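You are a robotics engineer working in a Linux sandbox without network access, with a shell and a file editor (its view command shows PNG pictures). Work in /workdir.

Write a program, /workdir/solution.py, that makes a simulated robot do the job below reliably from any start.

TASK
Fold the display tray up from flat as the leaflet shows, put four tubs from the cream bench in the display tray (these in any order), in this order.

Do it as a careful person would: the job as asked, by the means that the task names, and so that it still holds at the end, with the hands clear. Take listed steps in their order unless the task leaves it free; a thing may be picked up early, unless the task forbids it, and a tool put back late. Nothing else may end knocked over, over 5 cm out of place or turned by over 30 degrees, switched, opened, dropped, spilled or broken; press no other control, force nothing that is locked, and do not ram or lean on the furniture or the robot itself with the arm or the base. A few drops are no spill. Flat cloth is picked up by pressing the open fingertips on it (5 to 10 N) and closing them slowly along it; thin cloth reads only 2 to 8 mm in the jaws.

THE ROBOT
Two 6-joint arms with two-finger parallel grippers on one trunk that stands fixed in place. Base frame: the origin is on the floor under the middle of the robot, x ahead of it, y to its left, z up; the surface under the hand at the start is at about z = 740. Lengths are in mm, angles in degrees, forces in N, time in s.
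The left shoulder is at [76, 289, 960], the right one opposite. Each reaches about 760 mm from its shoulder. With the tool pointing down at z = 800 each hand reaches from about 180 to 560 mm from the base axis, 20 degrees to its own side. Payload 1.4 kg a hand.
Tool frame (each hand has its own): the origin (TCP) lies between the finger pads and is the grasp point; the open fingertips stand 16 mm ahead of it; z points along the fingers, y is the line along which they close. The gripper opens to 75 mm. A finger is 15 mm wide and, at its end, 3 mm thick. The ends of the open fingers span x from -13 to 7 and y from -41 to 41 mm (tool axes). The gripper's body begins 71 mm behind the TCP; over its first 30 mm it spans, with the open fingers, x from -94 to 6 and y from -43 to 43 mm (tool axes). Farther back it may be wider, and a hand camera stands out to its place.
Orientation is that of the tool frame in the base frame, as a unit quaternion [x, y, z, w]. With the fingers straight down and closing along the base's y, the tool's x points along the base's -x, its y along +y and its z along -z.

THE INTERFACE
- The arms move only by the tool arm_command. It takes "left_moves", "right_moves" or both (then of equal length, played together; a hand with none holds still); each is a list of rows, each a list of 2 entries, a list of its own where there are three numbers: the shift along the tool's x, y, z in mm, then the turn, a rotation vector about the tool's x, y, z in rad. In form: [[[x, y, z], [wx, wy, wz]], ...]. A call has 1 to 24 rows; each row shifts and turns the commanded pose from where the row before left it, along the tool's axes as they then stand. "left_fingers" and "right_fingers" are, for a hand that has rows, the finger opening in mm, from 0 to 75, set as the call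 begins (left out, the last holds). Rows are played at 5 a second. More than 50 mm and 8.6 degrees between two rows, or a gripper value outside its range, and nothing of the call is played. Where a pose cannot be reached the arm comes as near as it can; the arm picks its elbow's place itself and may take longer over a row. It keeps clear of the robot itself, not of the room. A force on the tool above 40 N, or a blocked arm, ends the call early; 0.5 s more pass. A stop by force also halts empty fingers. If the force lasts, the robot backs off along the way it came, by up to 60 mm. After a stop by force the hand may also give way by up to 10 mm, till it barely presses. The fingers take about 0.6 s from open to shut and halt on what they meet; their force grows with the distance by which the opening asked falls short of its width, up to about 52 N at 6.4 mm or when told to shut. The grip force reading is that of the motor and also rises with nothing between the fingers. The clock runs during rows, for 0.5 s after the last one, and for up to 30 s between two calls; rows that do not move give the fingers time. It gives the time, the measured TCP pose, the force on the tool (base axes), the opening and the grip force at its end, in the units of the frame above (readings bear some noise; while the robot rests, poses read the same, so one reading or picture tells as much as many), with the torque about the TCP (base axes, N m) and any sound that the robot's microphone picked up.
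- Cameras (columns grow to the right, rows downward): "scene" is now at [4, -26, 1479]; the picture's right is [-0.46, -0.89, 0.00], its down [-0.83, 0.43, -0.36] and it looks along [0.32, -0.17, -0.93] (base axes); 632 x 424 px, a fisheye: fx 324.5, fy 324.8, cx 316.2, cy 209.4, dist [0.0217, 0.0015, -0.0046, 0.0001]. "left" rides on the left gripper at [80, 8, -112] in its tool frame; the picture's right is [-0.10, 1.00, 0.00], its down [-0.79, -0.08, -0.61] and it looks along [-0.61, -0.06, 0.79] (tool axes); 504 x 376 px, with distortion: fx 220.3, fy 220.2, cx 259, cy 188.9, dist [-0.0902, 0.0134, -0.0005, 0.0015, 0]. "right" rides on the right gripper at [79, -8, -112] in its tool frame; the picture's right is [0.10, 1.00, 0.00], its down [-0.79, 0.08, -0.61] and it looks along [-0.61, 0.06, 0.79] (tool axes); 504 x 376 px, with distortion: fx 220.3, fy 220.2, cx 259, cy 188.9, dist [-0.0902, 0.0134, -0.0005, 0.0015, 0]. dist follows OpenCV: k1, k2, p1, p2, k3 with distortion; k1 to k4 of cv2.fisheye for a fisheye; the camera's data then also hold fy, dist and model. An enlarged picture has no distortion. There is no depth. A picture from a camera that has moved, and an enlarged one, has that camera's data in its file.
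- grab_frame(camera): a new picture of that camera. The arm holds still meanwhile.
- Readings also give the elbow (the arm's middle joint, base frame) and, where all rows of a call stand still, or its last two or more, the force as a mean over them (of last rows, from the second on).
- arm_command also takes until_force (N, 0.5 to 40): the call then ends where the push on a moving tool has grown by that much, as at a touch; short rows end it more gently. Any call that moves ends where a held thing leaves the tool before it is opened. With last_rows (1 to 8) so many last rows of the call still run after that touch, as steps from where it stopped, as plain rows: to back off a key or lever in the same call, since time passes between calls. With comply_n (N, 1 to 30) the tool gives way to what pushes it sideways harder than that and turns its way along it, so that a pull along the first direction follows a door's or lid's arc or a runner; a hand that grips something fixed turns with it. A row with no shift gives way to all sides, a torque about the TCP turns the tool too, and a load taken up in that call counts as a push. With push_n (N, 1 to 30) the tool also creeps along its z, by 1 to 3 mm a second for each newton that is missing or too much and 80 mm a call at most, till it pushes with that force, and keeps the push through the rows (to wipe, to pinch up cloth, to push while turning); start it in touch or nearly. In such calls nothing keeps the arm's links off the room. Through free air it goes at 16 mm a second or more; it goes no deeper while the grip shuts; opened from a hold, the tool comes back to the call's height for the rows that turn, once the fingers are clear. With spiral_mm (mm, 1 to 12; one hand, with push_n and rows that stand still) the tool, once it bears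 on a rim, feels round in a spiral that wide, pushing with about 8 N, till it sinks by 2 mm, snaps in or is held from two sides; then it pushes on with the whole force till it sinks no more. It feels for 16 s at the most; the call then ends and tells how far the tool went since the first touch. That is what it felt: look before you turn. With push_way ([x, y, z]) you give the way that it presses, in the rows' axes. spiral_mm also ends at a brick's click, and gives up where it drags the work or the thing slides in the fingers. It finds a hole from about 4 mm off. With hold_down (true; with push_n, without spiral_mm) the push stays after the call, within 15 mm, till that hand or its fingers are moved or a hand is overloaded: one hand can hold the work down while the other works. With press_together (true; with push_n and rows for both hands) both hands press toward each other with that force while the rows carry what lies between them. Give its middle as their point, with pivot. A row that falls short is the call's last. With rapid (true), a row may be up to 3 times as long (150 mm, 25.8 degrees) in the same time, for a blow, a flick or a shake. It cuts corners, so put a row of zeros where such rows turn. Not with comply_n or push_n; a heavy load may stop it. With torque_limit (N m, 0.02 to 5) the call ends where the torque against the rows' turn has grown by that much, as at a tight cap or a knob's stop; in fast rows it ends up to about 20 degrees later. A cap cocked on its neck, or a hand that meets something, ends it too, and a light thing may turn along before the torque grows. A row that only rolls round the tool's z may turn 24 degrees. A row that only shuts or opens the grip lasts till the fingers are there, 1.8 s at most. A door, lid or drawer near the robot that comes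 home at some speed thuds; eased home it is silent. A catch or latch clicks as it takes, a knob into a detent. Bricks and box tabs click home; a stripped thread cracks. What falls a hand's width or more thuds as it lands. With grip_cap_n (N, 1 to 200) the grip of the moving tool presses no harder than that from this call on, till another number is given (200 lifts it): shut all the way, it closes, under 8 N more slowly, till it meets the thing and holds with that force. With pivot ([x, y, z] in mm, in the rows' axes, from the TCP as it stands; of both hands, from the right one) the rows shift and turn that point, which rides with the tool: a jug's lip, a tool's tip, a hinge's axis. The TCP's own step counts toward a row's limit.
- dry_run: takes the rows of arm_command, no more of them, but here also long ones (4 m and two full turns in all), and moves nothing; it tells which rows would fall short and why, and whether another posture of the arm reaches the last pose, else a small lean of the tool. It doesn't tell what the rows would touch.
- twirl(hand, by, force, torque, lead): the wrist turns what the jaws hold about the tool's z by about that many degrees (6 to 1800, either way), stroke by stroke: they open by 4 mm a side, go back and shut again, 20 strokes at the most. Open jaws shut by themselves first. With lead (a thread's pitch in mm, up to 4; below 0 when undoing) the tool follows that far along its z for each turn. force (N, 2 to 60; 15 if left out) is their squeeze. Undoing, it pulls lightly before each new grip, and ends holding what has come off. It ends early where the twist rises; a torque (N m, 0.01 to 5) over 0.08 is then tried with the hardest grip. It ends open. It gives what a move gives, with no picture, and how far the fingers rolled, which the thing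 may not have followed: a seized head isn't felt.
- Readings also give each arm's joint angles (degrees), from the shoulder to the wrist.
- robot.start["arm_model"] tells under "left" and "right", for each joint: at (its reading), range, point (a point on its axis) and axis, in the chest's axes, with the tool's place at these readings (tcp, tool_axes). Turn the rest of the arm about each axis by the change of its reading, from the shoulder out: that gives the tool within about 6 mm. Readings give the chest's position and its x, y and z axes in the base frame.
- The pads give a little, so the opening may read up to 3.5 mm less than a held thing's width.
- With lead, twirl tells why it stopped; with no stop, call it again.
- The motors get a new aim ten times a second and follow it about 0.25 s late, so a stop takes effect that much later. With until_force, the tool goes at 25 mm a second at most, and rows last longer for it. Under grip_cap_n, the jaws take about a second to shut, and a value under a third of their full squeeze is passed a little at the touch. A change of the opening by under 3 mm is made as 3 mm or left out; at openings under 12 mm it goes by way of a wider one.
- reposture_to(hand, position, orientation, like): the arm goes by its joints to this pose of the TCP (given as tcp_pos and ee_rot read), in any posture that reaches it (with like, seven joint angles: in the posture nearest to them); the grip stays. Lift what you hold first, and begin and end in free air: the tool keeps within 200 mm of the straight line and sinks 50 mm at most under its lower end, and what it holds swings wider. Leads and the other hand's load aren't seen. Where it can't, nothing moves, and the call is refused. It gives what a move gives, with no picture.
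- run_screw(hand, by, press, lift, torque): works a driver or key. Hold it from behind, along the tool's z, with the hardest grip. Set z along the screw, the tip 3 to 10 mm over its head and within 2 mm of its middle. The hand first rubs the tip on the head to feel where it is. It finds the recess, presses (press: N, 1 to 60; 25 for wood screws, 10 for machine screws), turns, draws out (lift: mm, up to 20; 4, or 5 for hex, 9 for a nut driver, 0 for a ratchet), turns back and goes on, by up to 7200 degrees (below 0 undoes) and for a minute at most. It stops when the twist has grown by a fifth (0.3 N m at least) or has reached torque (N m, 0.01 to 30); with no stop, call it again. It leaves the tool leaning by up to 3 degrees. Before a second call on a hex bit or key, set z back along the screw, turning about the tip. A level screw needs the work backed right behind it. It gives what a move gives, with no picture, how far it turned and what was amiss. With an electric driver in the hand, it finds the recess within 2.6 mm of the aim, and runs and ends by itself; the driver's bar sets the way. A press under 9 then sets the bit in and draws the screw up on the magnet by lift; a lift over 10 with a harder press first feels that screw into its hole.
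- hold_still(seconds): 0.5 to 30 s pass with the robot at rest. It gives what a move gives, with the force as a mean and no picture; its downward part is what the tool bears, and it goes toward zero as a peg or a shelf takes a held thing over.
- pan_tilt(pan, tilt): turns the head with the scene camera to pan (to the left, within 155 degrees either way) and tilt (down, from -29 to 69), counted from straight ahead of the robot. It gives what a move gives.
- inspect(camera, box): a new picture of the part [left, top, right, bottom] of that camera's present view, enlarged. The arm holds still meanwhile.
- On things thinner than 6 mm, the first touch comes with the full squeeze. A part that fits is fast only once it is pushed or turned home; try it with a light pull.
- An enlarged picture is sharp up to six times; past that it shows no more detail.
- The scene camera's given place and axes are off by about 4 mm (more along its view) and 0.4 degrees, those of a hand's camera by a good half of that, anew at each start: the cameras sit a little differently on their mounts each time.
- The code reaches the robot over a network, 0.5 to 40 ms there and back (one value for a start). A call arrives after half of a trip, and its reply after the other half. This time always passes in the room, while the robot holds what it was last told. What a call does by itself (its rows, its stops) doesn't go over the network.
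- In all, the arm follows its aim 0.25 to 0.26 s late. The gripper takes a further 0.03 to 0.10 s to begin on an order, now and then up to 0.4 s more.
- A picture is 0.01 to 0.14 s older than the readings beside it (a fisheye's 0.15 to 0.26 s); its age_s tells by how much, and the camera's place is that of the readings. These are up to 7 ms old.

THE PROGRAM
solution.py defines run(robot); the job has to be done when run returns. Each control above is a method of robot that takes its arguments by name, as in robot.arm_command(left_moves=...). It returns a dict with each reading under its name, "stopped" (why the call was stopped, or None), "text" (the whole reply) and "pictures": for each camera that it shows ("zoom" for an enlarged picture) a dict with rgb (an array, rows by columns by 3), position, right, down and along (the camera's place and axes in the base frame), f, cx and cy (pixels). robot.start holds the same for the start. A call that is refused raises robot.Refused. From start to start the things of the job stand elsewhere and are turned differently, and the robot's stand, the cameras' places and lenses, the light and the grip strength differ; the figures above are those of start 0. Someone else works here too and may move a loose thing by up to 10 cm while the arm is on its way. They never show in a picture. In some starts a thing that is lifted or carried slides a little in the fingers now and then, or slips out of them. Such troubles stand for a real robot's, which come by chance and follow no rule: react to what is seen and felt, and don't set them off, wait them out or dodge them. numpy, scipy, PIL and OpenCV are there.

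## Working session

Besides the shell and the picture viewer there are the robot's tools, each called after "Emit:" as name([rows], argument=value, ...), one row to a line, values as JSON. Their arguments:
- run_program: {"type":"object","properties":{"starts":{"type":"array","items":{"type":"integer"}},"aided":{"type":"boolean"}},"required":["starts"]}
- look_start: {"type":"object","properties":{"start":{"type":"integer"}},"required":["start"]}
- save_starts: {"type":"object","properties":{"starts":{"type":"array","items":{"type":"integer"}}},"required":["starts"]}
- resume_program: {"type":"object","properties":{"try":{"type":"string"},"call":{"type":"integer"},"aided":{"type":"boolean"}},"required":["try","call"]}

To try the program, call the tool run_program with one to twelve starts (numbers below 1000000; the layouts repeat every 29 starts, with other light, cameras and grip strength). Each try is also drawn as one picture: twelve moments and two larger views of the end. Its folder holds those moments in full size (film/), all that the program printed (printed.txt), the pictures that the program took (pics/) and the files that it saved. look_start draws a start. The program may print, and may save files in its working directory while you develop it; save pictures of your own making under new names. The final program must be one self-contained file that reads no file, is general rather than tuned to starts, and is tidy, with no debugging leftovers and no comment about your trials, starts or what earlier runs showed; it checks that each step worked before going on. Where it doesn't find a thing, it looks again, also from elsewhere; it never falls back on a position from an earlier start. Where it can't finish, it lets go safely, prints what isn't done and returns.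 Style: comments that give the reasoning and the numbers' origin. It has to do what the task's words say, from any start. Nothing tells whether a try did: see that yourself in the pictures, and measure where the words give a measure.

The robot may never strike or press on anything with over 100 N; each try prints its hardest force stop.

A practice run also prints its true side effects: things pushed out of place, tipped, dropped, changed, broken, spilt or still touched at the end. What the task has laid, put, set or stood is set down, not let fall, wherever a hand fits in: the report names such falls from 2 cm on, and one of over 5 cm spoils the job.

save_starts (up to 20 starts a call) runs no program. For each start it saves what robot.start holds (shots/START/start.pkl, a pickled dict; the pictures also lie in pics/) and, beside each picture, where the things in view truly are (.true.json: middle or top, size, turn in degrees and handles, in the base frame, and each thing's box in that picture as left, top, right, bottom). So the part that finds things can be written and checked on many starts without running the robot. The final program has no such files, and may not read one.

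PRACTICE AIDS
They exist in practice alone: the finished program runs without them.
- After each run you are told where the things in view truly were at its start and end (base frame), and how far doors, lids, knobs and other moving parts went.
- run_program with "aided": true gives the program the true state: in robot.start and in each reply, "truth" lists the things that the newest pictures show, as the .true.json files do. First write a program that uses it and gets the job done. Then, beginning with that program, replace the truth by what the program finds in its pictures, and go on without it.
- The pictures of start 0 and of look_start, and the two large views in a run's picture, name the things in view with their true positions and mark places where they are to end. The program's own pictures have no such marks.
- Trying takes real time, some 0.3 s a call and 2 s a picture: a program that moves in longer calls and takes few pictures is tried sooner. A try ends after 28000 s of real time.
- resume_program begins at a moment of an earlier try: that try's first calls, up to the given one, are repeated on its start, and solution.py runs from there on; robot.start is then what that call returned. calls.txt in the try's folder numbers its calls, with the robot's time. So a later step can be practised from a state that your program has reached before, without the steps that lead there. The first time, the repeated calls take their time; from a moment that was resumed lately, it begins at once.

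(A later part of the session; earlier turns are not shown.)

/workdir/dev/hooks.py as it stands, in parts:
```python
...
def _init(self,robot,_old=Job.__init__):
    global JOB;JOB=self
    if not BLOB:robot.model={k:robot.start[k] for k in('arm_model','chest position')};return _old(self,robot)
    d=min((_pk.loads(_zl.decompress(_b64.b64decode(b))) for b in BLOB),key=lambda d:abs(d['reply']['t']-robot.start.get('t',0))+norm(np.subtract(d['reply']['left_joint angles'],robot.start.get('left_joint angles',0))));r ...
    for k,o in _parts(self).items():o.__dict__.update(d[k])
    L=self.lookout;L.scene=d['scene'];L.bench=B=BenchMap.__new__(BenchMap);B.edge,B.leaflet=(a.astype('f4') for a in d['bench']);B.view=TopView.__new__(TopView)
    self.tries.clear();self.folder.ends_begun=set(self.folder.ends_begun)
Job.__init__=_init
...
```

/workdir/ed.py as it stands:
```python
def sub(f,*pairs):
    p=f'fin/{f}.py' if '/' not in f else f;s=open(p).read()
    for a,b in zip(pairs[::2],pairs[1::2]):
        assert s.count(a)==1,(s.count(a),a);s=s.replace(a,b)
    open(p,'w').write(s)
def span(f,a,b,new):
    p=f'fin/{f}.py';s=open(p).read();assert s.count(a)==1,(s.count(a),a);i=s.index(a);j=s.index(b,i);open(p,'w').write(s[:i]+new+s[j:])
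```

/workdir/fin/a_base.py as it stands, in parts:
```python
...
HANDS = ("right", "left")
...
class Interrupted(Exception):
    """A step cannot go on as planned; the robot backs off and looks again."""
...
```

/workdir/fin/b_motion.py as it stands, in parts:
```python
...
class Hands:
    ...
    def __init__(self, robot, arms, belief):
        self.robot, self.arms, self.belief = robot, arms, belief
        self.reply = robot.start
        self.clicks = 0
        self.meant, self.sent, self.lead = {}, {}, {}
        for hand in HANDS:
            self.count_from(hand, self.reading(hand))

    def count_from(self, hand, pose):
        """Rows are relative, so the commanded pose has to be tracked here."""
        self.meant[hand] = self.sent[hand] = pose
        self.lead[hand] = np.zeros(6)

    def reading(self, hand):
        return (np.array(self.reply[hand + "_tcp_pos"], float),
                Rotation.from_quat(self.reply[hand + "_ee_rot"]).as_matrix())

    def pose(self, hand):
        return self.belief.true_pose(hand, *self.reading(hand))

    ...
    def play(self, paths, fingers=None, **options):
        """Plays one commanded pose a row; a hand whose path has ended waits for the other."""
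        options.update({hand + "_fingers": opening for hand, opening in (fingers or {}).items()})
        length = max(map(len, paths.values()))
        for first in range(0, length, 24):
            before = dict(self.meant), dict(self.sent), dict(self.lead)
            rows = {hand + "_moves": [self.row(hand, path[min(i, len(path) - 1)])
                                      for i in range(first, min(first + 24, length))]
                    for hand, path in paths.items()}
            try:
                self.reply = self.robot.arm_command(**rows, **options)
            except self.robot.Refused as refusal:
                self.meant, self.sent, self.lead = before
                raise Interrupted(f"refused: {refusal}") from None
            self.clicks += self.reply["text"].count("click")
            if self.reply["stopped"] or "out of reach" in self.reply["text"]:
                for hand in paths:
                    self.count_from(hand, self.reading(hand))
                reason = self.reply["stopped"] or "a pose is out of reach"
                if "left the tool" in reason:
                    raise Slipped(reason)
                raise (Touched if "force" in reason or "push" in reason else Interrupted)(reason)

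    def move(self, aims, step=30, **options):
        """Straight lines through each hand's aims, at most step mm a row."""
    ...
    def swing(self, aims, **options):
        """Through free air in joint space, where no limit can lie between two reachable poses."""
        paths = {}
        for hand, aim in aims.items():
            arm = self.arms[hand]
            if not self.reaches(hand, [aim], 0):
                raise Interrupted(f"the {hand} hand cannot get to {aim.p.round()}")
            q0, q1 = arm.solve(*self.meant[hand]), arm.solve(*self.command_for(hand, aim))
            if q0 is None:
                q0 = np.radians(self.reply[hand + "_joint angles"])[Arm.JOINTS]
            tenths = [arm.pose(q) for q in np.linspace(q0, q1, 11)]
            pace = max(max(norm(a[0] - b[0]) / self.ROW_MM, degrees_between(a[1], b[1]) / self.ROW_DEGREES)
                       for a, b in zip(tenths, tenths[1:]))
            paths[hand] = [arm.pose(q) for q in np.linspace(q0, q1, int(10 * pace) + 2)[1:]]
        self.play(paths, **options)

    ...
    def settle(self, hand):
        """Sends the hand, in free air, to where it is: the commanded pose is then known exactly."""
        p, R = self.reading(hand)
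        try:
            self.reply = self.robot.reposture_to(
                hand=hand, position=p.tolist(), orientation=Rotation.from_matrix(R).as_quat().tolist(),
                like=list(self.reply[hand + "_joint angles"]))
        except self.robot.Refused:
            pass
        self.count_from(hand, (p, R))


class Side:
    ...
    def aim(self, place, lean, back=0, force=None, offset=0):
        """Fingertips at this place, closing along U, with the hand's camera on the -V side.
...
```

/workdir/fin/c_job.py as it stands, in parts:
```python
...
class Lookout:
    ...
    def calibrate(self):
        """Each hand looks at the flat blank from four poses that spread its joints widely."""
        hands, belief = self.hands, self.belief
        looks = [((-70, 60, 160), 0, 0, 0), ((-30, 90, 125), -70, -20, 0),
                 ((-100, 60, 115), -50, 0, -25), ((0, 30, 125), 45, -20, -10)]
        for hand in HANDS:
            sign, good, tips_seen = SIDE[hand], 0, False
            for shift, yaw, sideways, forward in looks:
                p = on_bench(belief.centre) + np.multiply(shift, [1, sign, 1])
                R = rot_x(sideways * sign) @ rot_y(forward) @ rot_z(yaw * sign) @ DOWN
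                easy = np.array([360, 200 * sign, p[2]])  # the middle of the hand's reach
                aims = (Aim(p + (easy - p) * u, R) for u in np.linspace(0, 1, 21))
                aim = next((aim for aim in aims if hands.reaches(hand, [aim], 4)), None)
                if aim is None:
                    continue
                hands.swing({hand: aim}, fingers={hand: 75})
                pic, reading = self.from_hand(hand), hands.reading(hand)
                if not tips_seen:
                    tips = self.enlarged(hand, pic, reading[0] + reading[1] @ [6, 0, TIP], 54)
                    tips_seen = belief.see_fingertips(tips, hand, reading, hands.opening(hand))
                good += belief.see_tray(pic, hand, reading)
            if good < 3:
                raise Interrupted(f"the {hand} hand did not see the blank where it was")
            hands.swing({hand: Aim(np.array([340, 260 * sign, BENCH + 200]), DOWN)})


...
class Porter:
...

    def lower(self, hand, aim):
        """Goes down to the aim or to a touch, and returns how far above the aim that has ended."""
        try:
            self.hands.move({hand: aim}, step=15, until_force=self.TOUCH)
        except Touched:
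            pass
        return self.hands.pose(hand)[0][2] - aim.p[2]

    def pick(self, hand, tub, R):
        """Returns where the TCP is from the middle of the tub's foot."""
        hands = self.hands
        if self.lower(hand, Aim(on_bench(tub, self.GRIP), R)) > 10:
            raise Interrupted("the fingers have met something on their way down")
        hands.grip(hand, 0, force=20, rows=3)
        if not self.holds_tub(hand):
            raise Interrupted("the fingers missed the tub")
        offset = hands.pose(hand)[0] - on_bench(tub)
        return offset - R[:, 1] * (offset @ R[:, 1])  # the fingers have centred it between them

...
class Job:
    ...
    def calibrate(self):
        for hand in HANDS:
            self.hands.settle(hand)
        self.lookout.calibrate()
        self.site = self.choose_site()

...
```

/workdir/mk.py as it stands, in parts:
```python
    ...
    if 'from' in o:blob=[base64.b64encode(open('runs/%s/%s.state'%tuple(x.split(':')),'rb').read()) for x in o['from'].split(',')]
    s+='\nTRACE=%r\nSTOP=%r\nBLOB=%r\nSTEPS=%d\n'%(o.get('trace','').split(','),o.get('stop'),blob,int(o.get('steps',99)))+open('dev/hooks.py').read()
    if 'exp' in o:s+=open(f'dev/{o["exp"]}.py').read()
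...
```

```bash
cd /workdir; grep -v ' see \|astray\|approach\|transfer' runs/076_start11018/log.txt | cut -c1-190
```

```text
   found [344.3 363.8] [ 444.7 -361.7] [ 341.2 -364.3] [467.8 363.6] filled 0 | T  (464,365,780) (345,-361,780) (449,-359,780) (339,363,780)
   stray 0 [344.3 363.8] [ 444.7 -361.7] [ 341.2 -364.3] [467.8 363.6]
STEP 329 t 474 real 5 stand_in_tray site [430.   0.]
   tubs right [ 444.7 -361.7] -> [ 446.  -363.1] | T  (464,365,780) (345,-361,780) (449,-359,780) (339,363,780)
 333   481 pick        r [355.3   4.3  48.5] L [-1  5] e [ 0.3 -1.  -1.5] F [ 0 -1  3] w 74.9 0.2
 334   484 pick        r [355.5   4.6  47.1] L [-1  5] e [ 0.4 -0.7 -2.9] F [1 2 2] w 45.2 16.1
!! put_down stopped in row 5 (right hand): the force on the tool changed by as much as was asked; the commanded pose now lies on the row's line, as far along as the tool got []
 337   492 put_down    r [36.9 36.2 51.6] L [-3  4] e [0. 0. 0.] F [ 4 -7  0] w 45.2 16.9
   SNAP 0 !!put_down (438,-6,741|-88) bw=89 fw=89 lbe=90 liw=91 lwt=88 rbe=90 rfe=90 riw=85 row=89 rwt=94
 339   493 put_down    r [37.2 36.7 51.8] L [-3  4] e [0.2 0.5 0.1] F [ 5 -7  0] w 60.5 0.2
 340   494 put_down    r [ 36.   37.7 117.8] L [-3  5] e [-0.5  0.9 -1.2] F [ 4 -7 -1] w 60.5 0.0
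   found [344.6 363.6] [ 341.2 -364.1] [468.1 363.1] filled 0 | T  (464,365,780) (345,-361,780) (470,-42,783) (339,363,780)
   stray 0 [467.8 -45.5] [344.6 363.6] [ 341.2 -364.1] [468.1 363.1]
STEP 344 t 498 real 38 stand_in_tray site [430.   0.]
   tubs right [ 341.2 -364.1] -> [ 338.1 -363.3] | T  (464,365,780) (345,-361,780) (470,-42,783) (339,363,780)
 348   504 pick        r [ 352.7 -100.6   53.2] L [-5 19] e [-1.8 -1.6  2.2] F [ 0 -1  2] w 74.9 0.0
 349   507 pick        r [352.8 -98.7  52.6] L [-5 20] e [-1.8  0.2  1.6] F [-1 -4  1] w 46.8 16.4
!! put_down stopped in row 7 (right hand): the force on the tool changed by as much as was asked; the commanded pose now lies on the row's line, as far along as the tool got []
 352   516 put_down    r [-37.3  36.9  59.8] L [14 13] e [0. 0. 0.] F [ 6 -6  0] w 46.8 16.7
   SNAP 1 !!put_down (438,-6,741|-88) bw=89 fw=89 lbe=90 lfe=90 liw=91 low=89 lwt=88 rbe=90 riw=85 rwt=94
 354   518 put_down    r [-36.5  36.4  58.8] L [13 13] e [ 0.7 -0.5 -1. ] F [ 2 -3  1] w 59.7 0.1
 355   519 put_down    r [-41.4  41.8 117.7] L [15 13] e [-1.5  2.3 -2.3] F [-2  3 -2] w 59.7 0.0
   found [345.1 363.8] [467.5 363.6] filled 0 | T  (464,365,780) (471,26,783) (470,-42,783) (339,363,780)
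   stray 0 [468.  -45.2] [469.8  22.7] [345.1 363.8] [467.5 363.6]
STEP 359 t 524 real 70 stand_in_tray site [430.   0.]
   tubs left [467.5 363.6] -> [468.7 362.2] | T  (464,365,780) (471,26,783) (470,-42,783) (339,363,780)
 363   531 pick        l [372.2  42.6  49.9] L [0 0] e [ 2.2  4.3 -0.2] F [0 0 2] w 74.9 0.1
 364   534 pick        l [372.   42.9  48.6] L [0 0] e [ 1.9  4.6 -1.5] F [1 2 2] w 46.4 16.6
 367   541 put_down    l [ 37.2 -23.1  49.9] L [0 0] e [1.1 7.6 1.8] F [ 4 -5  2] w 46.4 16.1
 368   542 put_down    l [ 38.3 -23.4  46.7] L [0 0] e [ 2.1  7.3 -1.4] F [-2  3 -1] w 60.5 0.0
 369   543 put_down    l [ 36.1 -20.7 120.6] L [0 1] e [ 1.  10.5  1.5] F [-2  2 -2] w 60.5 0.0
   found [344.2 364. ] filled 0 | T  (409,32,783) (471,26,783) (470,-42,783) (339,363,780)
   stray 0 [468.  -45.1] [469.8  22.4] [407.2  28.6] [344.2 364. ]
STEP 373 t 547 real 101 stand_in_tray site [430.   0.]
   tubs left [344.2 364. ] -> [344.3 362. ] | T  (409,32,783) (471,26,783) (470,-42,783) (339,363,780)
 377   553 pick        l [373.4 -80.   49.2] L [-2 10] e [ 1.   3.4 -1. ] F [-1 -1  2] w 74.9 0.0
 378   556 pick        l [373.2 -78.8  48.5] L [-2 10] e [ 0.8  4.6 -1.8] F [ 1 -1  1] w 46.4 16.4
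 381   566 put_down    l [-35.3 -23.   51.9] L [4 9] e [2.2 7.5 4.4] F [2 0 4] w 46.4 16.7
 382   567 put_down    l [-35.8 -21.3  50.1] L [4 9] e [1.7 9.2 2.6] F [ 5 -7  2] w 59.7 0.0
 383   568 put_down    l [-38.2 -18.5 118.6] L [ 5 10] e [ 1.2 10.7 -0.7] F [-1  0 -2] w 59.7 0.1
   found filled 0 | T  (409,32,783) (471,26,783) (470,-42,783) (410,-36,783)
   stray 0 [469.6 -45.4] [407.4 -39.1] [470.4  22.9] [407.4  28.9]
STEP 387 t 572 real 137 None site [430.   0.]
PRINT Done: the tray is folded and locked, and the four tubs stand in it.
END t 572 real 137
```

```bash
cd /workdir; python3 - <<'E'
from ed import *
sub('fin/b_motion.py','''        self.meant, self.sent, self.lead = {}, {}, {}
''','''        self.meant, self.sent, self.lead = {}, {}, {}
        self.adrift = set(HANDS)  # whose commanded pose is known only to within the joints' give
''',
'''                    self.count_from(hand, self.reading(hand))
                reason''','''                    self.count_from(hand, self.reading(hand))
                    self.adrift.add(hand)
                reason''',
'''                raise Interrupted(f"the {hand} hand cannot get to {aim.p.round()}")
''','''                raise Interrupted(f"the {hand} hand cannot get to {aim.p.round()}")
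            if hand in self.adrift:
                self.settle(hand)
''',
'''        try:
            self.reply = self.robot.reposture_to(
                hand=hand, position=p.tolist(), orientation=Rotation.from_matrix(R).as_quat().tolist(),
                like=list(self.reply[hand + "_joint angles"]))
        except self.robot.Refused:
            pass
        self.count_from(hand, (p, R))
''','''        with suppress(self.robot.Refused):
            self.reply = self.robot.reposture_to(
                hand=hand, position=p.tolist(), orientation=Rotation.from_matrix(R).as_quat().tolist(),
                like=list(self.reply[hand + "_joint angles"]))
            self.count_from(hand, (p, R))
            self.adrift.remove(hand)
''',
'''(Touched if "force" in reason or "push" in reason else Interrupted)''','''(Touched if "force" in reason else Interrupted)''')
sub('fin/c_job.py','''        for hand in HANDS:
            self.hands.settle(hand)
        self.lookout.calibrate()''','''        self.lookout.calibrate()''',
'''                    continue
            hands.settle(hand)
''','''                    continue
''')
span('c_job','    def lower(self, hand, aim):','    def pick(','''    def lower(self, hand, aim):
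        """Goes down to the aim or to a touch, and returns how far above the aim that has ended.

        Friction can feign a touch, so one that comes well short of the aim is tried again."""
        for _ in range(2):
            with suppress(Touched):
                self.hands.move({hand: aim}, step=15, until_force=self.TOUCH)
            short = self.hands.pose(hand)[0][2] - aim.p[2]
            if short < 6:
                break
        return short

''')
sub('dev/hooks.py',"self.tries.clear();","self.hands.adrift=set(d['hands'].get('adrift',()));self.tries.clear();")
E
grep -n "settle" fin/*.py; python3 mk.py; cat sm.py
```

```text
fin/b_motion.py:115:                self.settle(hand)
fin/b_motion.py:134:    def settle(self, hand):
# compact summary of the logs of run NNN
import sys,glob,re
for d in sorted(glob.glob(f'runs/{sys.argv[1]}*')):
    L=open(d+'/log.txt').read().split('\n');o=[];last=''
    for l in L:
        if l.startswith('STEP'):
            w=l.split();n=w[6];o.append(f'{w[1]}:'+{'stand_aside':'aside','stand_in_tray':'IN','fold_side':'side','fold_end':'end'}.get(n,n)+(w[7][0] if n.startswith('fold') else ''))
        elif l.startswith('!!'):o.append('['+l[3:75]+']')
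        elif l.startswith('PRINT'):o.append('<'+l[6:130].replace(' was interrupted','')+'>')
        elif ' False q' in l:o.append('x'+l.split()[1][0])
        elif l.startswith('   angle'):
            m=re.search(r'\) (\S+) \|',l);o.append(m.group(1))
        elif 'no tips' in l:o.append('notips')
        elif l.startswith('END'):o.append(l)
        if 'heard' in l:o.append('h(%s:%s)'%(l.split()[2],l.split('heard: ')[1].replace('click','c').replace(', ','')))
        if 'press_home' in l:pass
        if l.startswith('   see'):last=l.split('| T')[1]
    print(d[5:],' '.join(o),'|',last)
```

Emit:
run_program(starts=[30001,30002,30003,30004,30005,30006,30007,30008,30009,30010,30011,30012])

```text
start 30001: the program ran to its end; ended at 865 s after 589 calls; force stops 1, the hardest at 40 N; side effects: none; picture: runs/077_start30001/film.png
truly, at the start (base frame, mm): display tray middle [403.0, -2.0, 741.0], turned 68.0 degrees; tub middle [292.0, 317.0, 780.0], turned -66.0 degrees; display tray inside top [399.0, 0.0, 743.0], turned 68.0 degrees; tub middle [468.0, -287.0, 780.0], turned -93.0 degrees; tub middle [276.0, -301.0, 780.0], turned -72.0 degrees; tub middle [265.0, 232.0, 780.0], turned -94.0 degrees; display tray left wall top middle [349.0, -131.0, 741.0], turned to 0.0 degrees (shut 90.0, open 0.0); display tray left inner wall middle [339.0, -156.0, 741.0], turned to 0.0 degrees (shut 90.0, open 0.0); display tray left outer wall middle [360.0, -106.0, 741.0], turned to 0.0 degrees (shut 90.0, open 0.0); display tray left back ear middle [260.0, -74.0, 741.0], turned to 0.0 degrees (shut 90.0, open 0.0); display tray left front ear middle [453.0, -154.0, 741.0], turned to 0.0 degrees (shut 90.0, open 0.0); display tray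 back wall middle [305.0, 39.0, 741.0], turned to 0.0 degrees (shut 90.0, open 0.0); display tray right back ear middle [352.0, 150.0, 741.0], turned to 0.0 degrees (shut 90.0, open 0.0); display tray front wall middle [500.0, -42.0, 741.0], turned to 0.0 degrees (shut 90.0, open 0.0); display tray right outer wall middle [445.0, 102.0, 741.0], turned to 0.0 degrees (shut 90.0, open 0.0); display tray right wall top middle [456.0, 128.0, 741.0], turned to 0.0 degrees (shut 90.0, open 0.0)
truly, at the end (base frame, mm): display tray middle [413.0, 101.0, 741.0], turned -89.0 degrees; tub middle [305.0, 433.0, 780.0], turned -56.0 degrees; display tray inside top [417.0, 102.0, 743.0], turned -89.0 degrees; tub middle [406.0, 434.0, 780.0], turned -55.0 degrees; tub middle [276.0, -301.0, 780.0], turned -72.0 degrees; tub middle [468.0, -287.0, 780.0], turned -93.0 degrees; display tray left inner wall middle [410.0, 268.0, 742.0], turned to -0.0 degrees (shut 90.0, open 0.0); display tray left front ear middle [364.0, 190.0, 767.0], turned to 83.4 degrees (shut 90.0, open 0.0); display tray left wall top middle [410.0, 241.0, 742.0], turned to -0.0 degrees (shut 90.0, open 0.0); display tray left outer wall middle [411.0, 214.0, 742.0], turned to 0.1 degrees (shut 90.0, open 0.0); display tray left back ear middle [469.0, 193.0, 777.0], turned to 80.6 degrees (shut 90.0, open 0.0); display tray front wall middle [330.0, 100.0, 766.0], turned to 85.2 degrees (shut 90.0, open 0.0); display tray right inner wall middle [416.0, -65.0, 742.0], turned to 0.1 degrees (shut 90.0, open 0.0)
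truly, parts that move: display tray left wall top turns from 90 (shut) to 0 (open) degrees: 0 at the start, 0 to 0 on the way, -0 at the end; display tray left inner wall turns from 90 (shut) to 0 (open) degrees: 0 at the start, 0 to 0 on the way, -0 at the end; display tray left outer wall turns from 90 (shut) to 0 (open) degrees: 0 at the start, 0 to 0.7 on the way, 0.1 at the end; display tray left back ear turns from 90 (shut) to 0 (open) degrees: 0 at the start, -78.5 to 160 on the way, 80.6 at the end; display tray left front ear turns from 90 (shut) to 0 (open) degrees: 0 at the start, -76.8 to 164.2 on the way, 83.4 at the end; display tray back wall turns from 90 (shut) to 0 (open) degrees: 0 at the start, -0.1 to 161.1 on the way, 67 at the end; display tray right back ear turns from 90 (shut) to 0 (open) degrees: 0 at the start, -78.5 to 164.1 on the way, 83.4 at the end; display tray front wall turns from 90 (shut) to 0 (open) degrees: 0 at the start, -0.1 to 160.6 on the way, 85.2 at the end
fold_side was interrupted: stopped in row 16 (right hand): the force on the tool passed its limit at 40 N (the readings are from after the stop); the commanded pose is now the measured one
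fold_end was interrupted: the edge of the card does not come up
fold_end was interrupted: the edge of the card does not come up
fold_end was interrupted: the edge of the card does not come up
fold_end was interrupted: the edge of the card does not come up
fold_end was interrupted: the edge of the card does not come up
fold_end was interrupted: the edge of the card does not come up
fold_end was interrupted: the edge of the card does not come up
fold_end was interrupted: the edge of the card does not come up
fold_end was interrupted: the edge of the card does not come up
fold_end was interrupted: the edge of the card does not come up
Stopped, because fold_end did not succeed. Not done: end wall 1, end wall 2, 4 of the tubs.

start 30002: the program ran to its end; ended at 560 s after 369 calls; force stops 0; side effects: none; picture: runs/077_start30002/film.png
truly, at the start (base frame, mm): display tray middle [449.0, 111.0, 741.0], turned -131.0 degrees; tub middle [423.0, -136.0, 780.0], turned -86.0 degrees; display tray inside top [452.0, 109.0, 743.0], turned -131.0 degrees; tub middle [281.0, 324.0, 780.0], turned -67.0 degrees; tub middle [293.0, -137.0, 780.0], turned -87.0 degrees; tub middle [502.0, 355.0, 780.0], turned -97.0 degrees; display tray right inner wall middle [341.0, -15.0, 741.0], turned to 0.0 degrees (shut 90.0, open 0.0); display tray right wall top middle [358.0, 5.0, 741.0], turned to 0.0 degrees (shut 90.0, open 0.0); display tray right front ear middle [291.0, 87.0, 741.0], turned to 0.0 degrees (shut 90.0, open 0.0); display tray right outer wall middle [376.0, 26.0, 741.0], turned to 0.0 degrees (shut 90.0, open 0.0); display tray right back ear middle [449.0, -49.0, 741.0], turned to 0.0 degrees (shut 90.0, open 0.0); display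 tray front wall middle [369.0, 180.0, 741.0], turned to 0.0 degrees (shut 90.0, open 0.0); display tray left front ear middle [449.0, 272.0, 741.0], turned to 0.0 degrees (shut 90.0, open 0.0); display tray left outer wall middle [523.0, 197.0, 741.0], turned to 0.0 degrees (shut 90.0, open 0.0); display tray back wall middle [530.0, 43.0, 741.0], turned to 0.0 degrees (shut 90.0, open 0.0); display tray left wall top middle [540.0, 218.0, 741.0], turned to 0.0 degrees (shut 90.0, open 0.0)
truly, at the end (base frame, mm): display tray middle [449.0, 57.0, 741.0], turned 90.0 degrees; tub middle [494.0, 102.0, 783.0], turned -130.0 degrees; display tray inside top [445.0, 57.0, 743.0], turned 90.0 degrees; tub middle [423.0, 98.0, 783.0], turned -44.0 degrees; tub middle [411.0, 18.0, 783.0], turned -109.0 degrees; tub middle [485.0, 18.0, 783.0], turned -83.0 degrees; display tray right back ear middle [404.0, 142.0, 765.0], turned to 89.7 degrees (shut 90.0, open 0.0); display tray right wall top middle [449.0, 142.0, 790.0], turned to 88.5 degrees (shut 90.0, open 0.0); display tray right outer wall middle [449.0, 145.0, 766.0], turned to 89.4 degrees (shut 90.0, open 0.0); display tray right inner wall middle [449.0, 138.0, 766.0], turned to 90.6 degrees (shut 90.0, open 0.0)
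truly, parts that move: display tray right inner wall turns from 90 (shut) to 0 (open) degrees: 0 at the start, 0 to 109.9 on the way, 90.6 at the end; display tray right wall top turns from 90 (shut) to 0 (open) degrees: 0 at the start, 0 to 99.9 on the way, 88.5 at the end; display tray right front ear turns from 90 (shut) to 0 (open) degrees: 0 at the start, -78.3 to 160.4 on the way, 89.7 at the end; display tray right outer wall turns from 90 (shut) to 0 (open) degrees: 0 at the start, 0 to 90.5 on the way, 89.4 at the end; display tray right back ear turns from 90 (shut) to 0 (open) degrees: 0 at the start, -78.9 to 158.9 on the way, 89.7 at the end; display tray front wall turns from 90 (shut) to 0 (open) degrees: 0 at the start, -0.1 to 161.1 on the way, 89.4 at the end; display tray left front ear turns from 90 (shut) to 0 (open) degrees: 0 at the start, -78.3 to 163.7 on the way, 89.6 at the end; display tray left outer wall turns from 90 (shut) to 0 (open) degrees: 0 at the start, 0 to 92.5 on the way, 89.4 at the end
Done: the tray is folded and locked, and the four tubs stand in it.

start 30003: the program ran to its end; ended at 99 s after 94 calls; force stops 0; side effects: none; picture: runs/077_start30003/film.png
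truly, at the start (base frame, mm): display tray middle [516.0, 101.0, 741.0], turned 123.0 degrees; tub middle [523.0, -199.0, 780.0], turned -52.0 degrees; display tray inside top [512.0, 99.0, 743.0], turned 123.0 degrees; tub middle [625.0, -159.0, 780.0], turned -12.0 degrees; tub middle [301.0, 40.0, 780.0], turned -56.0 degrees; tub middle [362.0, 317.0, 780.0], turned -43.0 degrees; display tray right back ear middle [362.0, 146.0, 741.0], turned to 0.0 degrees (shut 90.0, open 0.0); display tray back wall middle [427.0, 43.0, 741.0], turned to 0.0 degrees (shut 90.0, open 0.0); display tray right wall top middle [439.0, 218.0, 741.0], turned to 0.0 degrees (shut 90.0, open 0.0); display tray right outer wall middle [454.0, 195.0, 741.0], turned to 0.0 degrees (shut 90.0, open 0.0); display tray right inner wall middle [425.0, 241.0, 741.0], turned to 0.0 degrees (shut 90.0, open 0.0); display tray right front ear middle [537.0, 260.0, 741.0], turned to 0.0 degrees (shut 90.0, open 0.0); display tray left back ear middle [495.0, -58.0, 741.0], turned to 0.0 degrees (shut 90.0, open 0.0); display tray left outer wall middle [577.0, 7.0, 741.0], turned to 0.0 degrees (shut 90.0, open 0.0); display tray front wall middle [604.0, 159.0, 741.0], turned to 0.0 degrees (shut 90.0, open 0.0); display tray left wall top middle [592.0, -16.0, 741.0], turned to 0.0 degrees (shut 90.0, open 0.0)
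truly, at the end (base frame, mm): display tray middle [516.0, 101.0, 741.0], turned 123.0 degrees; tub middle [639.0, -262.0, 780.0], turned -60.0 degrees; display tray inside top [512.0, 99.0, 743.0], turned 123.0 degrees; tub middle [365.0, 385.0, 780.0], turned -30.0 degrees; tub middle [301.0, 40.0, 780.0], turned -56.0 degrees; tub middle [625.0, -159.0, 780.0], turned -12.0 degrees; display tray right inner wall middle [425.0, 241.0, 741.0], turned to 0.0 degrees (shut 90.0, open 0.0); display tray right wall top middle [439.0, 218.0, 741.0], turned to 0.0 degrees (shut 90.0, open 0.0); display tray right back ear middle [362.0, 146.0, 741.0], turned to 0.0 degrees (shut 90.0, open 0.0); display tray right outer wall middle [454.0, 195.0, 741.0], turned to 0.0 degrees (shut 90.0, open 0.0); display tray right front ear middle [537.0, 260.0, 741.0], turned to 0.0 degrees (shut 90.0, open 0.0)
truly, parts that move: display tray right back ear turns from 90 (shut) to 0 (open) degrees: 0 at the start, 0 to 0 on the way, 0 at the end; display tray back wall turns from 90 (shut) to 0 (open) degrees: 0 at the start, 0 to 0 on the way, 0 at the end; display tray right wall top turns from 90 (shut) to 0 (open) degrees: 0 at the start, 0 to 0 on the way, 0 at the end; display tray right outer wall turns from 90 (shut) to 0 (open) degrees: 0 at the start, 0 to 0 on the way, 0 at the end; display tray right inner wall turns from 90 (shut) to 0 (open) degrees: 0 at the start, 0 to 0 on the way, 0 at the end; display tray right front ear turns from 90 (shut) to 0 (open) degrees: 0 at the start, 0 to 0 on the way, 0 at the end; display tray left back ear turns from 90 (shut) to 0 (open) degrees: 0 at the start, 0 to 0 on the way, 0 at the end; display tray left outer wall turns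 from 90 (shut) to 0 (open) degrees: 0 at the start, 0 to 0 on the way, 0 at the end
stand_aside was interrupted: no hand can carry a tub there
stand_aside was interrupted: no hand can carry a tub there
stand_aside was interrupted: no hand can carry a tub there
stand_aside was interrupted: no hand can carry a tub there
stand_aside was interrupted: no hand can carry a tub there
stand_aside was interrupted: no hand can carry a tub there
stand_aside was interrupted: no hand can carry a tub there
stand_aside was interrupted: no hand can carry a tub there
stand_aside was interrupted: no hand can carry a tub there
stand_aside was interrupted: no hand can carry a tub there
Stopped, because stand_aside did not succeed. Not done: long wall 1 and its ears, long wall 2 and its ears, end wall 1, end wall 2, 4 of the tubs.

start 30004: the program ran to its end; ended at 282 s after 200 calls; force stops 1, the hardest at 40 N; side effects: none; picture: runs/077_start30004/film.png
truly, at the start (base frame, mm): display tray middle [467.0, 12.0, 741.0], turned -103.0 degrees; tub middle [565.0, 298.0, 780.0], turned -96.0 degrees; display tray inside top [471.0, 12.0, 743.0], turned -103.0 degrees; tub middle [604.0, -266.0, 780.0], turned -122.0 degrees; tub middle [442.0, 319.0, 780.0], turned -96.0 degrees; tub middle [415.0, -240.0, 780.0], turned -80.0 degrees; display tray left front ear middle [392.0, 154.0, 741.0], turned to 0.0 degrees (shut 90.0, open 0.0); display tray front wall middle [364.0, 36.0, 741.0], turned to 0.0 degrees (shut 90.0, open 0.0); display tray left outer wall middle [492.0, 122.0, 741.0], turned to 0.0 degrees (shut 90.0, open 0.0); display tray left wall top middle [498.0, 149.0, 741.0], turned to 0.0 degrees (shut 90.0, open 0.0); display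 tray left inner wall middle [503.0, 175.0, 741.0], turned to 0.0 degrees (shut 90.0, open 0.0); display tray right front ear middle [339.0, -83.0, 741.0], turned to 0.0 degrees (shut 90.0, open 0.0); display tray right outer wall middle [443.0, -97.0, 741.0], turned to 0.0 degrees (shut 90.0, open 0.0); display tray right wall top middle [437.0, -124.0, 741.0], turned to 0.0 degrees (shut 90.0, open 0.0); display tray left back ear middle [595.0, 108.0, 741.0], turned to 0.0 degrees (shut 90.0, open 0.0); display tray back wall middle [570.0, -11.0, 741.0], turned to 0.0 degrees (shut 90.0, open 0.0)
truly, at the end (base frame, mm): display tray middle [444.0, 2.0, 742.0], turned 178.0 degrees; tub middle [424.0, -373.0, 780.0], turned -156.0 degrees; display tray inside top [444.0, -2.0, 743.0], turned 178.0 degrees; tub middle [467.0, 415.0, 780.0], turned -80.0 degrees; tub middle [391.0, 346.0, 780.0], turned -90.0 degrees; tub middle [604.0, -266.0, 780.0], turned -122.0 degrees; display tray right front ear middle [327.0, 111.0, 742.0], turned to 0.1 degrees (shut 90.0, open 0.0); display tray right back ear middle [319.0, -97.0, 742.0], turned to 0.4 degrees (shut 90.0, open 0.0); display tray front wall middle [449.0, 108.0, 742.0], turned to 0.5 degrees (shut 90.0, open 0.0); display tray back wall middle [440.0, -104.0, 742.0], turned to -0.0 degrees (shut 90.0, open 0.0); display tray right outer wall middle [332.0, 7.0, 742.0], turned to 0.0 degrees (shut 90.0, open 0.0); display tray right wall top middle [305.0, 8.0, 742.0], turned to -0.2 degrees (shut 90.0, open 0.0); display tray right inner wall middle [278.0, 9.0, 741.0], turned to 0.1 degrees (shut 90.0, open 0.0); display tray left front ear middle [570.0, 101.0, 742.0], turned to 0.1 degrees (shut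 90.0, open 0.0); display tray left back ear middle [562.0, -107.0, 742.0], turned to 0.3 degrees (shut 90.0, open 0.0); display tray left outer wall middle [557.0, -2.0, 742.0], turned to 0.0 degrees (shut 90.0, open 0.0)
truly, parts that move: display tray left front ear turns from 90 (shut) to 0 (open) degrees: 0 at the start, -0.1 to 0.5 on the way, 0.1 at the end; display tray front wall turns from 90 (shut) to 0 (open) degrees: 0 at the start, -0.1 to 0.5 on the way, 0.5 at the end; display tray left outer wall turns from 90 (shut) to 0 (open) degrees: 0 at the start, 0 to 1 on the way, 0 at the end; display tray left wall top turns from 90 (shut) to 0 (open) degrees: 0 at the start, 0 to 0 on the way, 0 at the end; display tray left inner wall turns from 90 (shut) to 0 (open) degrees: 0 at the start, 0 to 0 on the way, -0 at the end; display tray right front ear turns from 90 (shut) to 0 (open) degrees: 0 at the start, 0 to 0.5 on the way, 0.1 at the end; display tray right outer wall turns from 90 (shut) to 0 (open) degrees: 0 at the start, 0 to 0.3 on the way, 0 at the end; display tray right wall top turns from 90 (shut) to 0 (open) degrees: 0 at the start, -0.2 to 0 on the way, -0.2 at the end
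fold_side was interrupted: stopped in row 5 (left hand): the force on the tool passed its limit at 40 N (the readings are from after the stop); the commanded pose is now the measured one
fold_side was interrupted: the long wall does not stay up
Stopped, because a pose is out of reach. Not done: long wall 1 and its ears, long wall 2 and its ears, end wall 1, end wall 2, 4 of the tubs.

start 30005: the program ran to its end; ended at 596 s after 389 calls; force stops 0; side effects: none; picture: runs/077_start30005/film.png
truly, at the start (base frame, mm): display tray middle [493.0, 40.0, 741.0], turned 27.0 degrees; tub middle [480.0, 333.0, 780.0], turned -84.0 degrees; display tray inside top [492.0, 44.0, 743.0], turned 27.0 degrees; tub middle [497.0, -309.0, 780.0], turned -120.0 degrees; tub middle [502.0, -178.0, 780.0], turned -120.0 degrees; tub middle [449.0, 216.0, 780.0], turned -63.0 degrees; display tray left inner wall middle [344.0, -35.0, 741.0], turned to 0.0 degrees (shut 90.0, open 0.0); display tray left wall top middle [369.0, -23.0, 741.0], turned to 0.0 degrees (shut 90.0, open 0.0); display tray left front ear middle [432.0, -107.0, 741.0], turned to 0.0 degrees (shut 90.0, open 0.0); display tray left outer wall middle [393.0, -10.0, 741.0], turned to 0.0 degrees (shut 90.0, open 0.0); display tray left back ear middle [338.0, 79.0, 741.0], turned to 0.0 degrees (shut 90.0, open 0.0); display tray front wall middle [541.0, -54.0, 741.0], turned to 0.0 degrees (shut 90.0, open 0.0); display tray back wall middle [446.0, 135.0, 741.0], turned to 0.0 degrees (shut 90.0, open 0.0); display tray right outer wall middle [594.0, 91.0, 741.0], turned to 0.0 degrees (shut 90.0, open 0.0); display tray right front ear middle [649.0, 2.0, 741.0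], turned to 0.0 degrees (shut 90.0, open 0.0); display tray right wall top middle [618.0, 103.0, 741.0], turned to 0.0 degrees (shut 90.0, open 0.0)
truly, at the end (base frame, mm): display tray middle [458.0, -7.0, 741.0], turned 91.0 degrees; tub middle [491.0, -50.0, 783.0], turned -87.0 degrees; display tray inside top [454.0, -7.0, 743.0], turned 91.0 degrees; tub middle [422.0, 30.0, 783.0], turned -103.0 degrees; tub middle [418.0, -40.0, 783.0], turned -81.0 degrees; tub middle [490.0, 23.0, 783.0], turned -87.0 degrees; display tray left back ear middle [414.0, -92.0, 765.0], turned to 89.7 degrees (shut 90.0, open 0.0); display tray left wall top middle [459.0, -92.0, 790.0], turned to 90.5 degrees (shut 90.0, open 0.0); display tray right back ear middle [412.0, 78.0, 765.0], turned to 89.7 degrees (shut 90.0, open 0.0)
truly, parts that move: display tray left inner wall turns from 90 (shut) to 0 (open) degrees: 0 at the start, 0 to 109.8 on the way, 88.6 at the end; display tray left wall top turns from 90 (shut) to 0 (open) degrees: 0 at the start, 0 to 99.4 on the way, 90.5 at the end; display tray left front ear turns from 90 (shut) to 0 (open) degrees: 0 at the start, -77.4 to 161.7 on the way, 89.6 at the end; display tray left outer wall turns from 90 (shut) to 0 (open) degrees: 0 at the start, 0 to 92.8 on the way, 89.4 at the end; display tray left back ear turns from 90 (shut) to 0 (open) degrees: 0 at the start, -77.8 to 160 on the way, 89.7 at the end; display tray front wall turns from 90 (shut) to 0 (open) degrees: 0 at the start, -0.1 to 160.8 on the way, 89.2 at the end; display tray back wall turns from 90 (shut) to 0 (open) degrees: 0 at the start, -0.1 to 161 on the way, 89.4 at the end; display tray right outer wall turns from 90 (shut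) to 0 (open) degrees: 0 at the start, 0 to 90.6 on the way, 89.4 at the end
Done: the tray is folded and locked, and the four tubs stand in it.

start 30006: the program ran to its end; ended at 1118 s after 770 calls; force stops 0; side effects: none; picture: runs/077_start30006/film.png
truly, at the start (base frame, mm): display tray middle [421.0, 42.0, 741.0], turned -62.0 degrees; tub middle [384.0, 345.0, 780.0], turned -132.0 degrees; display tray inside top [425.0, 44.0, 743.0], turned -62.0 degrees; tub middle [257.0, -255.0, 780.0], turned -92.0 degrees; tub middle [299.0, 269.0, 780.0], turned -64.0 degrees; tub middle [453.0, -345.0, 780.0], turned -52.0 degrees; display tray left inner wall middle [343.0, 189.0, 741.0], turned to 0.0 degrees (shut 90.0, open 0.0); display tray left front ear middle [272.0, 101.0, 741.0], turned to 0.0 degrees (shut 90.0, open 0.0); display tray left wall top middle [356.0, 166.0, 741.0], turned to 0.0 degrees (shut 90.0, open 0.0); display tray left outer wall middle [368.0, 141.0, 741.0], turned to 0.0 degrees (shut 90.0, open 0.0); display tray right front ear middle [386.0, -114.0, 741.0], turned to 0.0 degrees (shut 90.0, open 0.0); display tray front wall middle [328.0, -7.0, 741.0], turned to 0.0 degrees (shut 90.0, open 0.0); display tray left back ear middle [456.0, 198.0, 741.0], turned to 0.0 degrees (shut 90.0, open 0.0); display tray right outer wall middle [474.0, -57.0, 741.0], turned to 0.0 degrees (shut 90.0, open 0.0); display tray right wall top middle [486.0, -82.0, 741.0], turned to 0.0 degrees (shut 90.0, open 0.0); display tray right inner wall middle [499.0, -105.0, 741.0], turned to 0.0 degrees (shut 90.0, open 0.0)
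truly, at the end (base frame, mm): display tray middle [454.0, 13.0, 741.0], turned 92.0 degrees; tub middle [431.0, 51.0, 783.0], turned -134.0 degrees; display tray inside top [450.0, 12.0, 743.0], turned 92.0 degrees; tub middle [419.0, -25.0, 783.0], turned -84.0 degrees; tub middle [492.0, 58.0, 783.0], turned -172.0 degrees; tub middle [487.0, -26.0, 783.0], turned 28.0 degrees; display tray right back ear middle [406.0, 96.0, 764.0], turned to 89.7 degrees (shut 90.0, open 0.0); display tray right wall top middle [451.0, 98.0, 790.0], turned to 82.3 degrees (shut 90.0, open 0.0); display tray right outer wall middle [451.0, 101.0, 766.0], turned to 89.4 degrees (shut 90.0, open 0.0)
truly, parts that move: display tray left inner wall turns from 90 (shut) to 0 (open) degrees: 0 at the start, 0 to 111.4 on the way, 95.3 at the end; display tray left front ear turns from 90 (shut) to 0 (open) degrees: 0 at the start, -76.2 to 161 on the way, 89.6 at the end; display tray left wall top turns from 90 (shut) to 0 (open) degrees: 0 at the start, 0 to 99.4 on the way, 83.8 at the end; display tray left outer wall turns from 90 (shut) to 0 (open) degrees: 0 at the start, 0 to 93.2 on the way, 89.4 at the end; display tray right front ear turns from 90 (shut) to 0 (open) degrees: 0 at the start, -76.2 to 169.5 on the way, 89.7 at the end; display tray front wall turns from 90 (shut) to 0 (open) degrees: 0 at the start, -0.1 to 160.7 on the way, 90.1 at the end; display tray left back ear turns from 90 (shut) to 0 (open) degrees: 0 at the start, -78.6 to 160.1 on the way, 89.7 at the end; display tray right outer wall turns from 90 (shut) to 0 (open) degrees: 0 at the start, -0.2 to 90.6 on the way, 89.4 at the end
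stand_in_tray was interrupted: the tray has been moved
Done: the tray is folded and locked, and the four tubs stand in it.

start 30007: the program ran to its end; ended at 612 s after 403 calls; force stops 0; side effects: none; picture: runs/077_start30007/film.png
truly, at the start (base frame, mm): display tray middle [504.0, -61.0, 741.0], turned -83.0 degrees; tub middle [464.0, -385.0, 780.0], turned -84.0 degrees; display tray inside top [508.0, -61.0, 743.0], turned -83.0 degrees; tub middle [454.0, 218.0, 780.0], turned -65.0 degrees; tub middle [401.0, -294.0, 780.0], turned -75.0 degrees; tub middle [358.0, 219.0, 780.0], turned -92.0 degrees; display tray right front ear middle [414.0, -194.0, 741.0], turned to 0.0 degrees (shut 90.0, open 0.0); display tray front wall middle [399.0, -73.0, 741.0], turned to 0.0 degrees (shut 90.0, open 0.0); display tray right outer wall middle [516.0, -173.0, 741.0], turned to 0.0 degrees (shut 90.0, open 0.0); display tray right wall top middle [520.0, -200.0, 741.0], turned to 0.0 degrees (shut 90.0, open 0.0); display tray right inner wall middle [523.0, -227.0, 741.0], turned to 0.0 degrees (shut 90.0, open 0.0); display tray left front ear middle [386.0, 48.0, 741.0], turned to 0.0 degrees (shut 90.0, open 0.0); display tray left outer wall middle [491.0, 51.0, 741.0], turned to 0.0 degrees (shut 90.0, open 0.0); display tray right back ear middle [621.0, -170.0, 741.0], turned to 0.0 degrees (shut 90.0, open 0.0); display tray left inner wall middle [485.0, 105.0, 741.0], turned to 0.0 degrees (shut 90.0, open 0.0); display tray left wall top middle [488.0, 78.0, 741.0], turned to 0.0 degrees (shut 90.0, open 0.0)
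truly, at the end (base frame, mm): display tray middle [455.0, -20.0, 741.0], turned 91.0 degrees; tub middle [489.0, -59.0, 783.0], turned -81.0 degrees; display tray inside top [451.0, -20.0, 743.0], turned 91.0 degrees; tub middle [415.0, -50.0, 783.0], turned -105.0 degrees; tub middle [424.0, 15.0, 783.0], turned -63.0 degrees; tub middle [488.0, 12.0, 783.0], turned -26.0 degrees; display tray left back ear middle [411.0, -106.0, 765.0], turned to 89.7 degrees (shut 90.0, open 0.0); display tray left wall top middle [457.0, -105.0, 790.0], turned to 83.7 degrees (shut 90.0, open 0.0); display tray right back ear middle [409.0, 64.0, 765.0], turned to 89.7 degrees (shut 90.0, open 0.0)
truly, parts that move: display tray right front ear turns from 90 (shut) to 0 (open) degrees: 0 at the start, -77.8 to 168.3 on the way, 89.7 at the end; display tray front wall turns from 90 (shut) to 0 (open) degrees: 0 at the start, -0.2 to 161.1 on the way, 89.4 at the end; display tray right outer wall turns from 90 (shut) to 0 (open) degrees: 0 at the start, 0 to 90.5 on the way, 89.4 at the end; display tray right wall top turns from 90 (shut) to 0 (open) degrees: 0 at the start, 0 to 100 on the way, 94.7 at the end; display tray right inner wall turns from 90 (shut) to 0 (open) degrees: 0 at the start, -1.5 to 109 on the way, 84.4 at the end; display tray left front ear turns from 90 (shut) to 0 (open) degrees: 0 at the start, -78.5 to 160.3 on the way, 89.6 at the end; display tray left outer wall turns from 90 (shut) to 0 (open) degrees: 0 at the start, 0 to 92.4 on the way, 89.4 at the end; display tray right back ear turns from 90 (shut) to 0 (open) degrees: 0 at the start, -78.5 to 162.9 on the way, 89.7 at the end
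stand_in_tray was interrupted: a pose is out of reach
Done: the tray is folded and locked, and the four tubs stand in it.

start 30008: the program ran to its end; ended at 556 s after 366 calls; force stops 0; side effects: none; picture: runs/077_start30008/film.png
truly, at the start (base frame, mm): display tray middle [503.0, 55.0, 741.0], turned -106.0 degrees; tub middle [391.0, 382.0, 780.0], turned -65.0 degrees; display tray inside top [507.0, 54.0, 743.0], turned -106.0 degrees; tub middle [328.0, 222.0, 780.0], turned -98.0 degrees; tub middle [353.0, -188.0, 780.0], turned -78.0 degrees; tub middle [531.0, -198.0, 780.0], turned -85.0 degrees; display tray left front ear middle [437.0, 201.0, 741.0], turned to 0.0 degrees (shut 90.0, open 0.0); display tray right front ear middle [369.0, -32.0, 741.0], turned to 0.0 degrees (shut 90.0, open 0.0); display tray front wall middle [401.0, 85.0, 741.0], turned to 0.0 degrees (shut 90.0, open 0.0); display tray right inner wall middle [456.0, -105.0, 741.0], turned to 0.0 degrees (shut 90.0, open 0.0); display tray right wall top middle [464.0, -79.0, 741.0], turned to 0.0 degrees (shut 90.0, open 0.0); display tray left outer wall middle [534.0, 163.0, 741.0], turned to 0.0 degrees (shut 90.0, open 0.0); display tray right outer wall middle [471.0, -53.0, 741.0], turned to 0.0 degrees (shut 90.0, open 0.0); display tray left wall top middle [542.0, 189.0, 741.0], turned to 0.0 degrees (shut 90.0, open 0.0); display tray left inner wall middle [550.0, 215.0, 741.0], turned to 0.0 degrees (shut 90.0, open 0.0); display tray left back ear middle [637.0, 143.0, 741.0], turned to 0.0 degrees (shut 90.0, open 0.0)
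truly, at the end (base frame, mm): display tray middle [431.0, -14.0, 741.0], turned -89.0 degrees; tub middle [466.0, -51.0, 783.0], turned -116.0 degrees; display tray inside top [435.0, -14.0, 743.0], turned -89.0 degrees; tub middle [400.0, 19.0, 783.0], turned -104.0 degrees; tub middle [465.0, 18.0, 783.0], turned -51.0 degrees; tub middle [399.0, -49.0, 783.0], turned -105.0 degrees; display tray right front ear middle [388.0, -100.0, 765.0], turned to 89.7 degrees (shut 90.0, open 0.0); display tray right wall top middle [433.0, -99.0, 790.0], turned to 90.3 degrees (shut 90.0, open 0.0); display tray left front ear middle [384.0, 70.0, 765.0], turned to 89.7 degrees (shut 90.0, open 0.0); display tray right outer wall middle [433.0, -103.0, 766.0], turned to 89.4 degrees (shut 90.0, open 0.0); display tray left wall top middle [429.0, 71.0, 789.0], turned to 93.0 degrees (shut 90.0, open 0.0)
truly, parts that move: display tray left front ear turns from 90 (shut) to 0 (open) degrees: 0 at the start, -78.3 to 164.9 on the way, 89.7 at the end; display tray right front ear turns from 90 (shut) to 0 (open) degrees: 0 at the start, -78.8 to 160.4 on the way, 89.7 at the end; display tray front wall turns from 90 (shut) to 0 (open) degrees: 0 at the start, -0.1 to 161.2 on the way, 89.4 at the end; display tray right inner wall turns from 90 (shut) to 0 (open) degrees: 0 at the start, 0 to 110.8 on the way, 88.8 at the end; display tray right wall top turns from 90 (shut) to 0 (open) degrees: 0 at the start, 0 to 99.8 on the way, 90.3 at the end; display tray left outer wall turns from 90 (shut) to 0 (open) degrees: 0 at the start, 0 to 90.6 on the way, 89.4 at the end; display tray right outer wall turns from 90 (shut) to 0 (open) degrees: 0 at the start, -0.1 to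 92.6 on the way, 89.4 at the end; display tray left wall top turns from 90 (shut) to 0 (open) degrees: 0 at the start, -1.6 to 99.8 on the way, 93 at the end
Done: the tray is folded and locked, and the four tubs stand in it.

start 30009: the program ran to its end; ended at 570 s after 373 calls; force stops 0; side effects: none; picture: runs/077_start30009/film.png
truly, at the start (base frame, mm): display tray middle [445.0, -43.0, 741.0], turned 117.0 degrees; tub middle [373.0, 314.0, 780.0], turned -72.0 degrees; display tray inside top [441.0, -45.0, 743.0], turned 117.0 degrees; tub middle [371.0, -327.0, 780.0], turned -101.0 degrees; tub middle [573.0, 258.0, 780.0], turned -125.0 degrees; tub middle [516.0, -294.0, 780.0], turned -53.0 degrees; display tray right inner wall middle [368.0, 105.0, 741.0], turned to 0.0 degrees (shut 90.0, open 0.0); display tray right wall top middle [381.0, 81.0, 741.0], turned to 0.0 degrees (shut 90.0, open 0.0); display tray right back ear middle [296.0, 17.0, 741.0], turned to 0.0 degrees (shut 90.0, open 0.0); display tray right outer wall middle [393.0, 57.0, 741.0], turned to 0.0 degrees (shut 90.0, open 0.0); display tray right front ear middle [482.0, 113.0, 741.0], turned to 0.0 degrees (shut 90.0, open 0.0); display tray back wall middle [351.0, -92.0, 741.0], turned to 0.0 degrees (shut 90.0, open 0.0); display tray front wall middle [539.0, 5.0, 741.0], turned to 0.0 degrees (shut 90.0, open 0.0); display tray left outer wall middle [497.0, -143.0, 741.0], turned to 0.0 degrees (shut 90.0, open 0.0); display tray left back ear middle [408.0, -199.0, 741.0], turned to 0.0 degrees (shut 90.0, open 0.0); display tray left wall top middle [509.0, -168.0, 741.0], turned to 0.0 degrees (shut 90.0, open 0.0)
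truly, at the end (base frame, mm): display tray middle [439.0, 0.0, 741.0], turned -88.0 degrees; tub middle [409.0, -31.0, 783.0], turned -99.0 degrees; display tray inside top [443.0, 0.0, 743.0], turned -88.0 degrees; tub middle [468.0, 35.0, 783.0], turned -49.0 degrees; tub middle [408.0, 37.0, 783.0], turned -128.0 degrees; tub middle [472.0, -37.0, 783.0], turned -2.0 degrees; display tray right front ear middle [398.0, -87.0, 765.0], turned to 89.7 degrees (shut 90.0, open 0.0); display tray right wall top middle [443.0, -85.0, 790.0], turned to 90.4 degrees (shut 90.0, open 0.0); display tray left front ear middle [390.0, 83.0, 765.0], turned to 89.7 degrees (shut 90.0, open 0.0); display tray left wall top middle [435.0, 85.0, 790.0], turned to 89.7 degrees (shut 90.0, open 0.0)
truly, parts that move: display tray right inner wall turns from 90 (shut) to 0 (open) degrees: 0 at the start, 0 to 109.6 on the way, 88.7 at the end; display tray right wall top turns from 90 (shut) to 0 (open) degrees: 0 at the start, 0 to 99.5 on the way, 90.4 at the end; display tray right back ear turns from 90 (shut) to 0 (open) degrees: 0 at the start, -78.5 to 159.2 on the way, 89.6 at the end; display tray right outer wall turns from 90 (shut) to 0 (open) degrees: 0 at the start, 0 to 92.5 on the way, 89.4 at the end; display tray right front ear turns from 90 (shut) to 0 (open) degrees: 0 at the start, -78.5 to 161.1 on the way, 89.7 at the end; display tray back wall turns from 90 (shut) to 0 (open) degrees: 0 at the start, -0.1 to 161.1 on the way, 89.4 at the end; display tray front wall turns from 90 (shut) to 0 (open) degrees: 0 at the start, -0.1 to 161.2 on the way, 89.4 at the end; display tray left outer wall turns from 90 (shut) to 0 (open) degrees: 0 at the start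, 0 to 90.6 on the way, 89.4 at the end
Done: the tray is folded and locked, and the four tubs stand in it.

start 30010: the program ran to its end; ended at 617 s after 411 calls; force stops 0; side effects: none; picture: runs/077_start30010/film.png
truly, at the start (base frame, mm): display tray middle [403.0, 10.0, 741.0], turned -101.0 degrees; tub middle [495.0, 258.0, 780.0], turned -127.0 degrees; display tray inside top [407.0, 9.0, 743.0], turned -101.0 degrees; tub middle [494.0, -277.0, 780.0], turned -63.0 degrees; tub middle [329.0, 260.0, 780.0], turned -120.0 degrees; tub middle [326.0, -283.0, 780.0], turned -83.0 degrees; display tray right front ear middle [277.0, -88.0, 741.0], turned to 0.0 degrees (shut 90.0, open 0.0); display tray right wall top middle [375.0, -127.0, 741.0], turned to 0.0 degrees (shut 90.0, open 0.0); display tray right inner wall middle [370.0, -153.0, 741.0], turned to 0.0 degrees (shut 90.0, open 0.0); display tray right outer wall middle [381.0, -100.0, 741.0], turned to 0.0 degrees (shut 90.0, open 0.0); display tray front wall middle [299.0, 31.0, 741.0], turned to 0.0 degrees (shut 90.0, open 0.0); display tray right back ear middle [481.0, -130.0, 741.0], turned to 0.0 degrees (shut 90.0, open 0.0); display tray left front ear middle [325.0, 150.0, 741.0], turned to 0.0 degrees (shut 90.0, open 0.0); display tray back wall middle [506.0, -11.0, 741.0], turned to 0.0 degrees (shut 90.0, open 0.0); display tray left outer wall middle [425.0, 120.0, 741.0], turned to 0.0 degrees (shut 90.0, open 0.0); display tray left wall top middle [431.0, 147.0, 741.0], turned to 0.0 degrees (shut 90.0, open 0.0)
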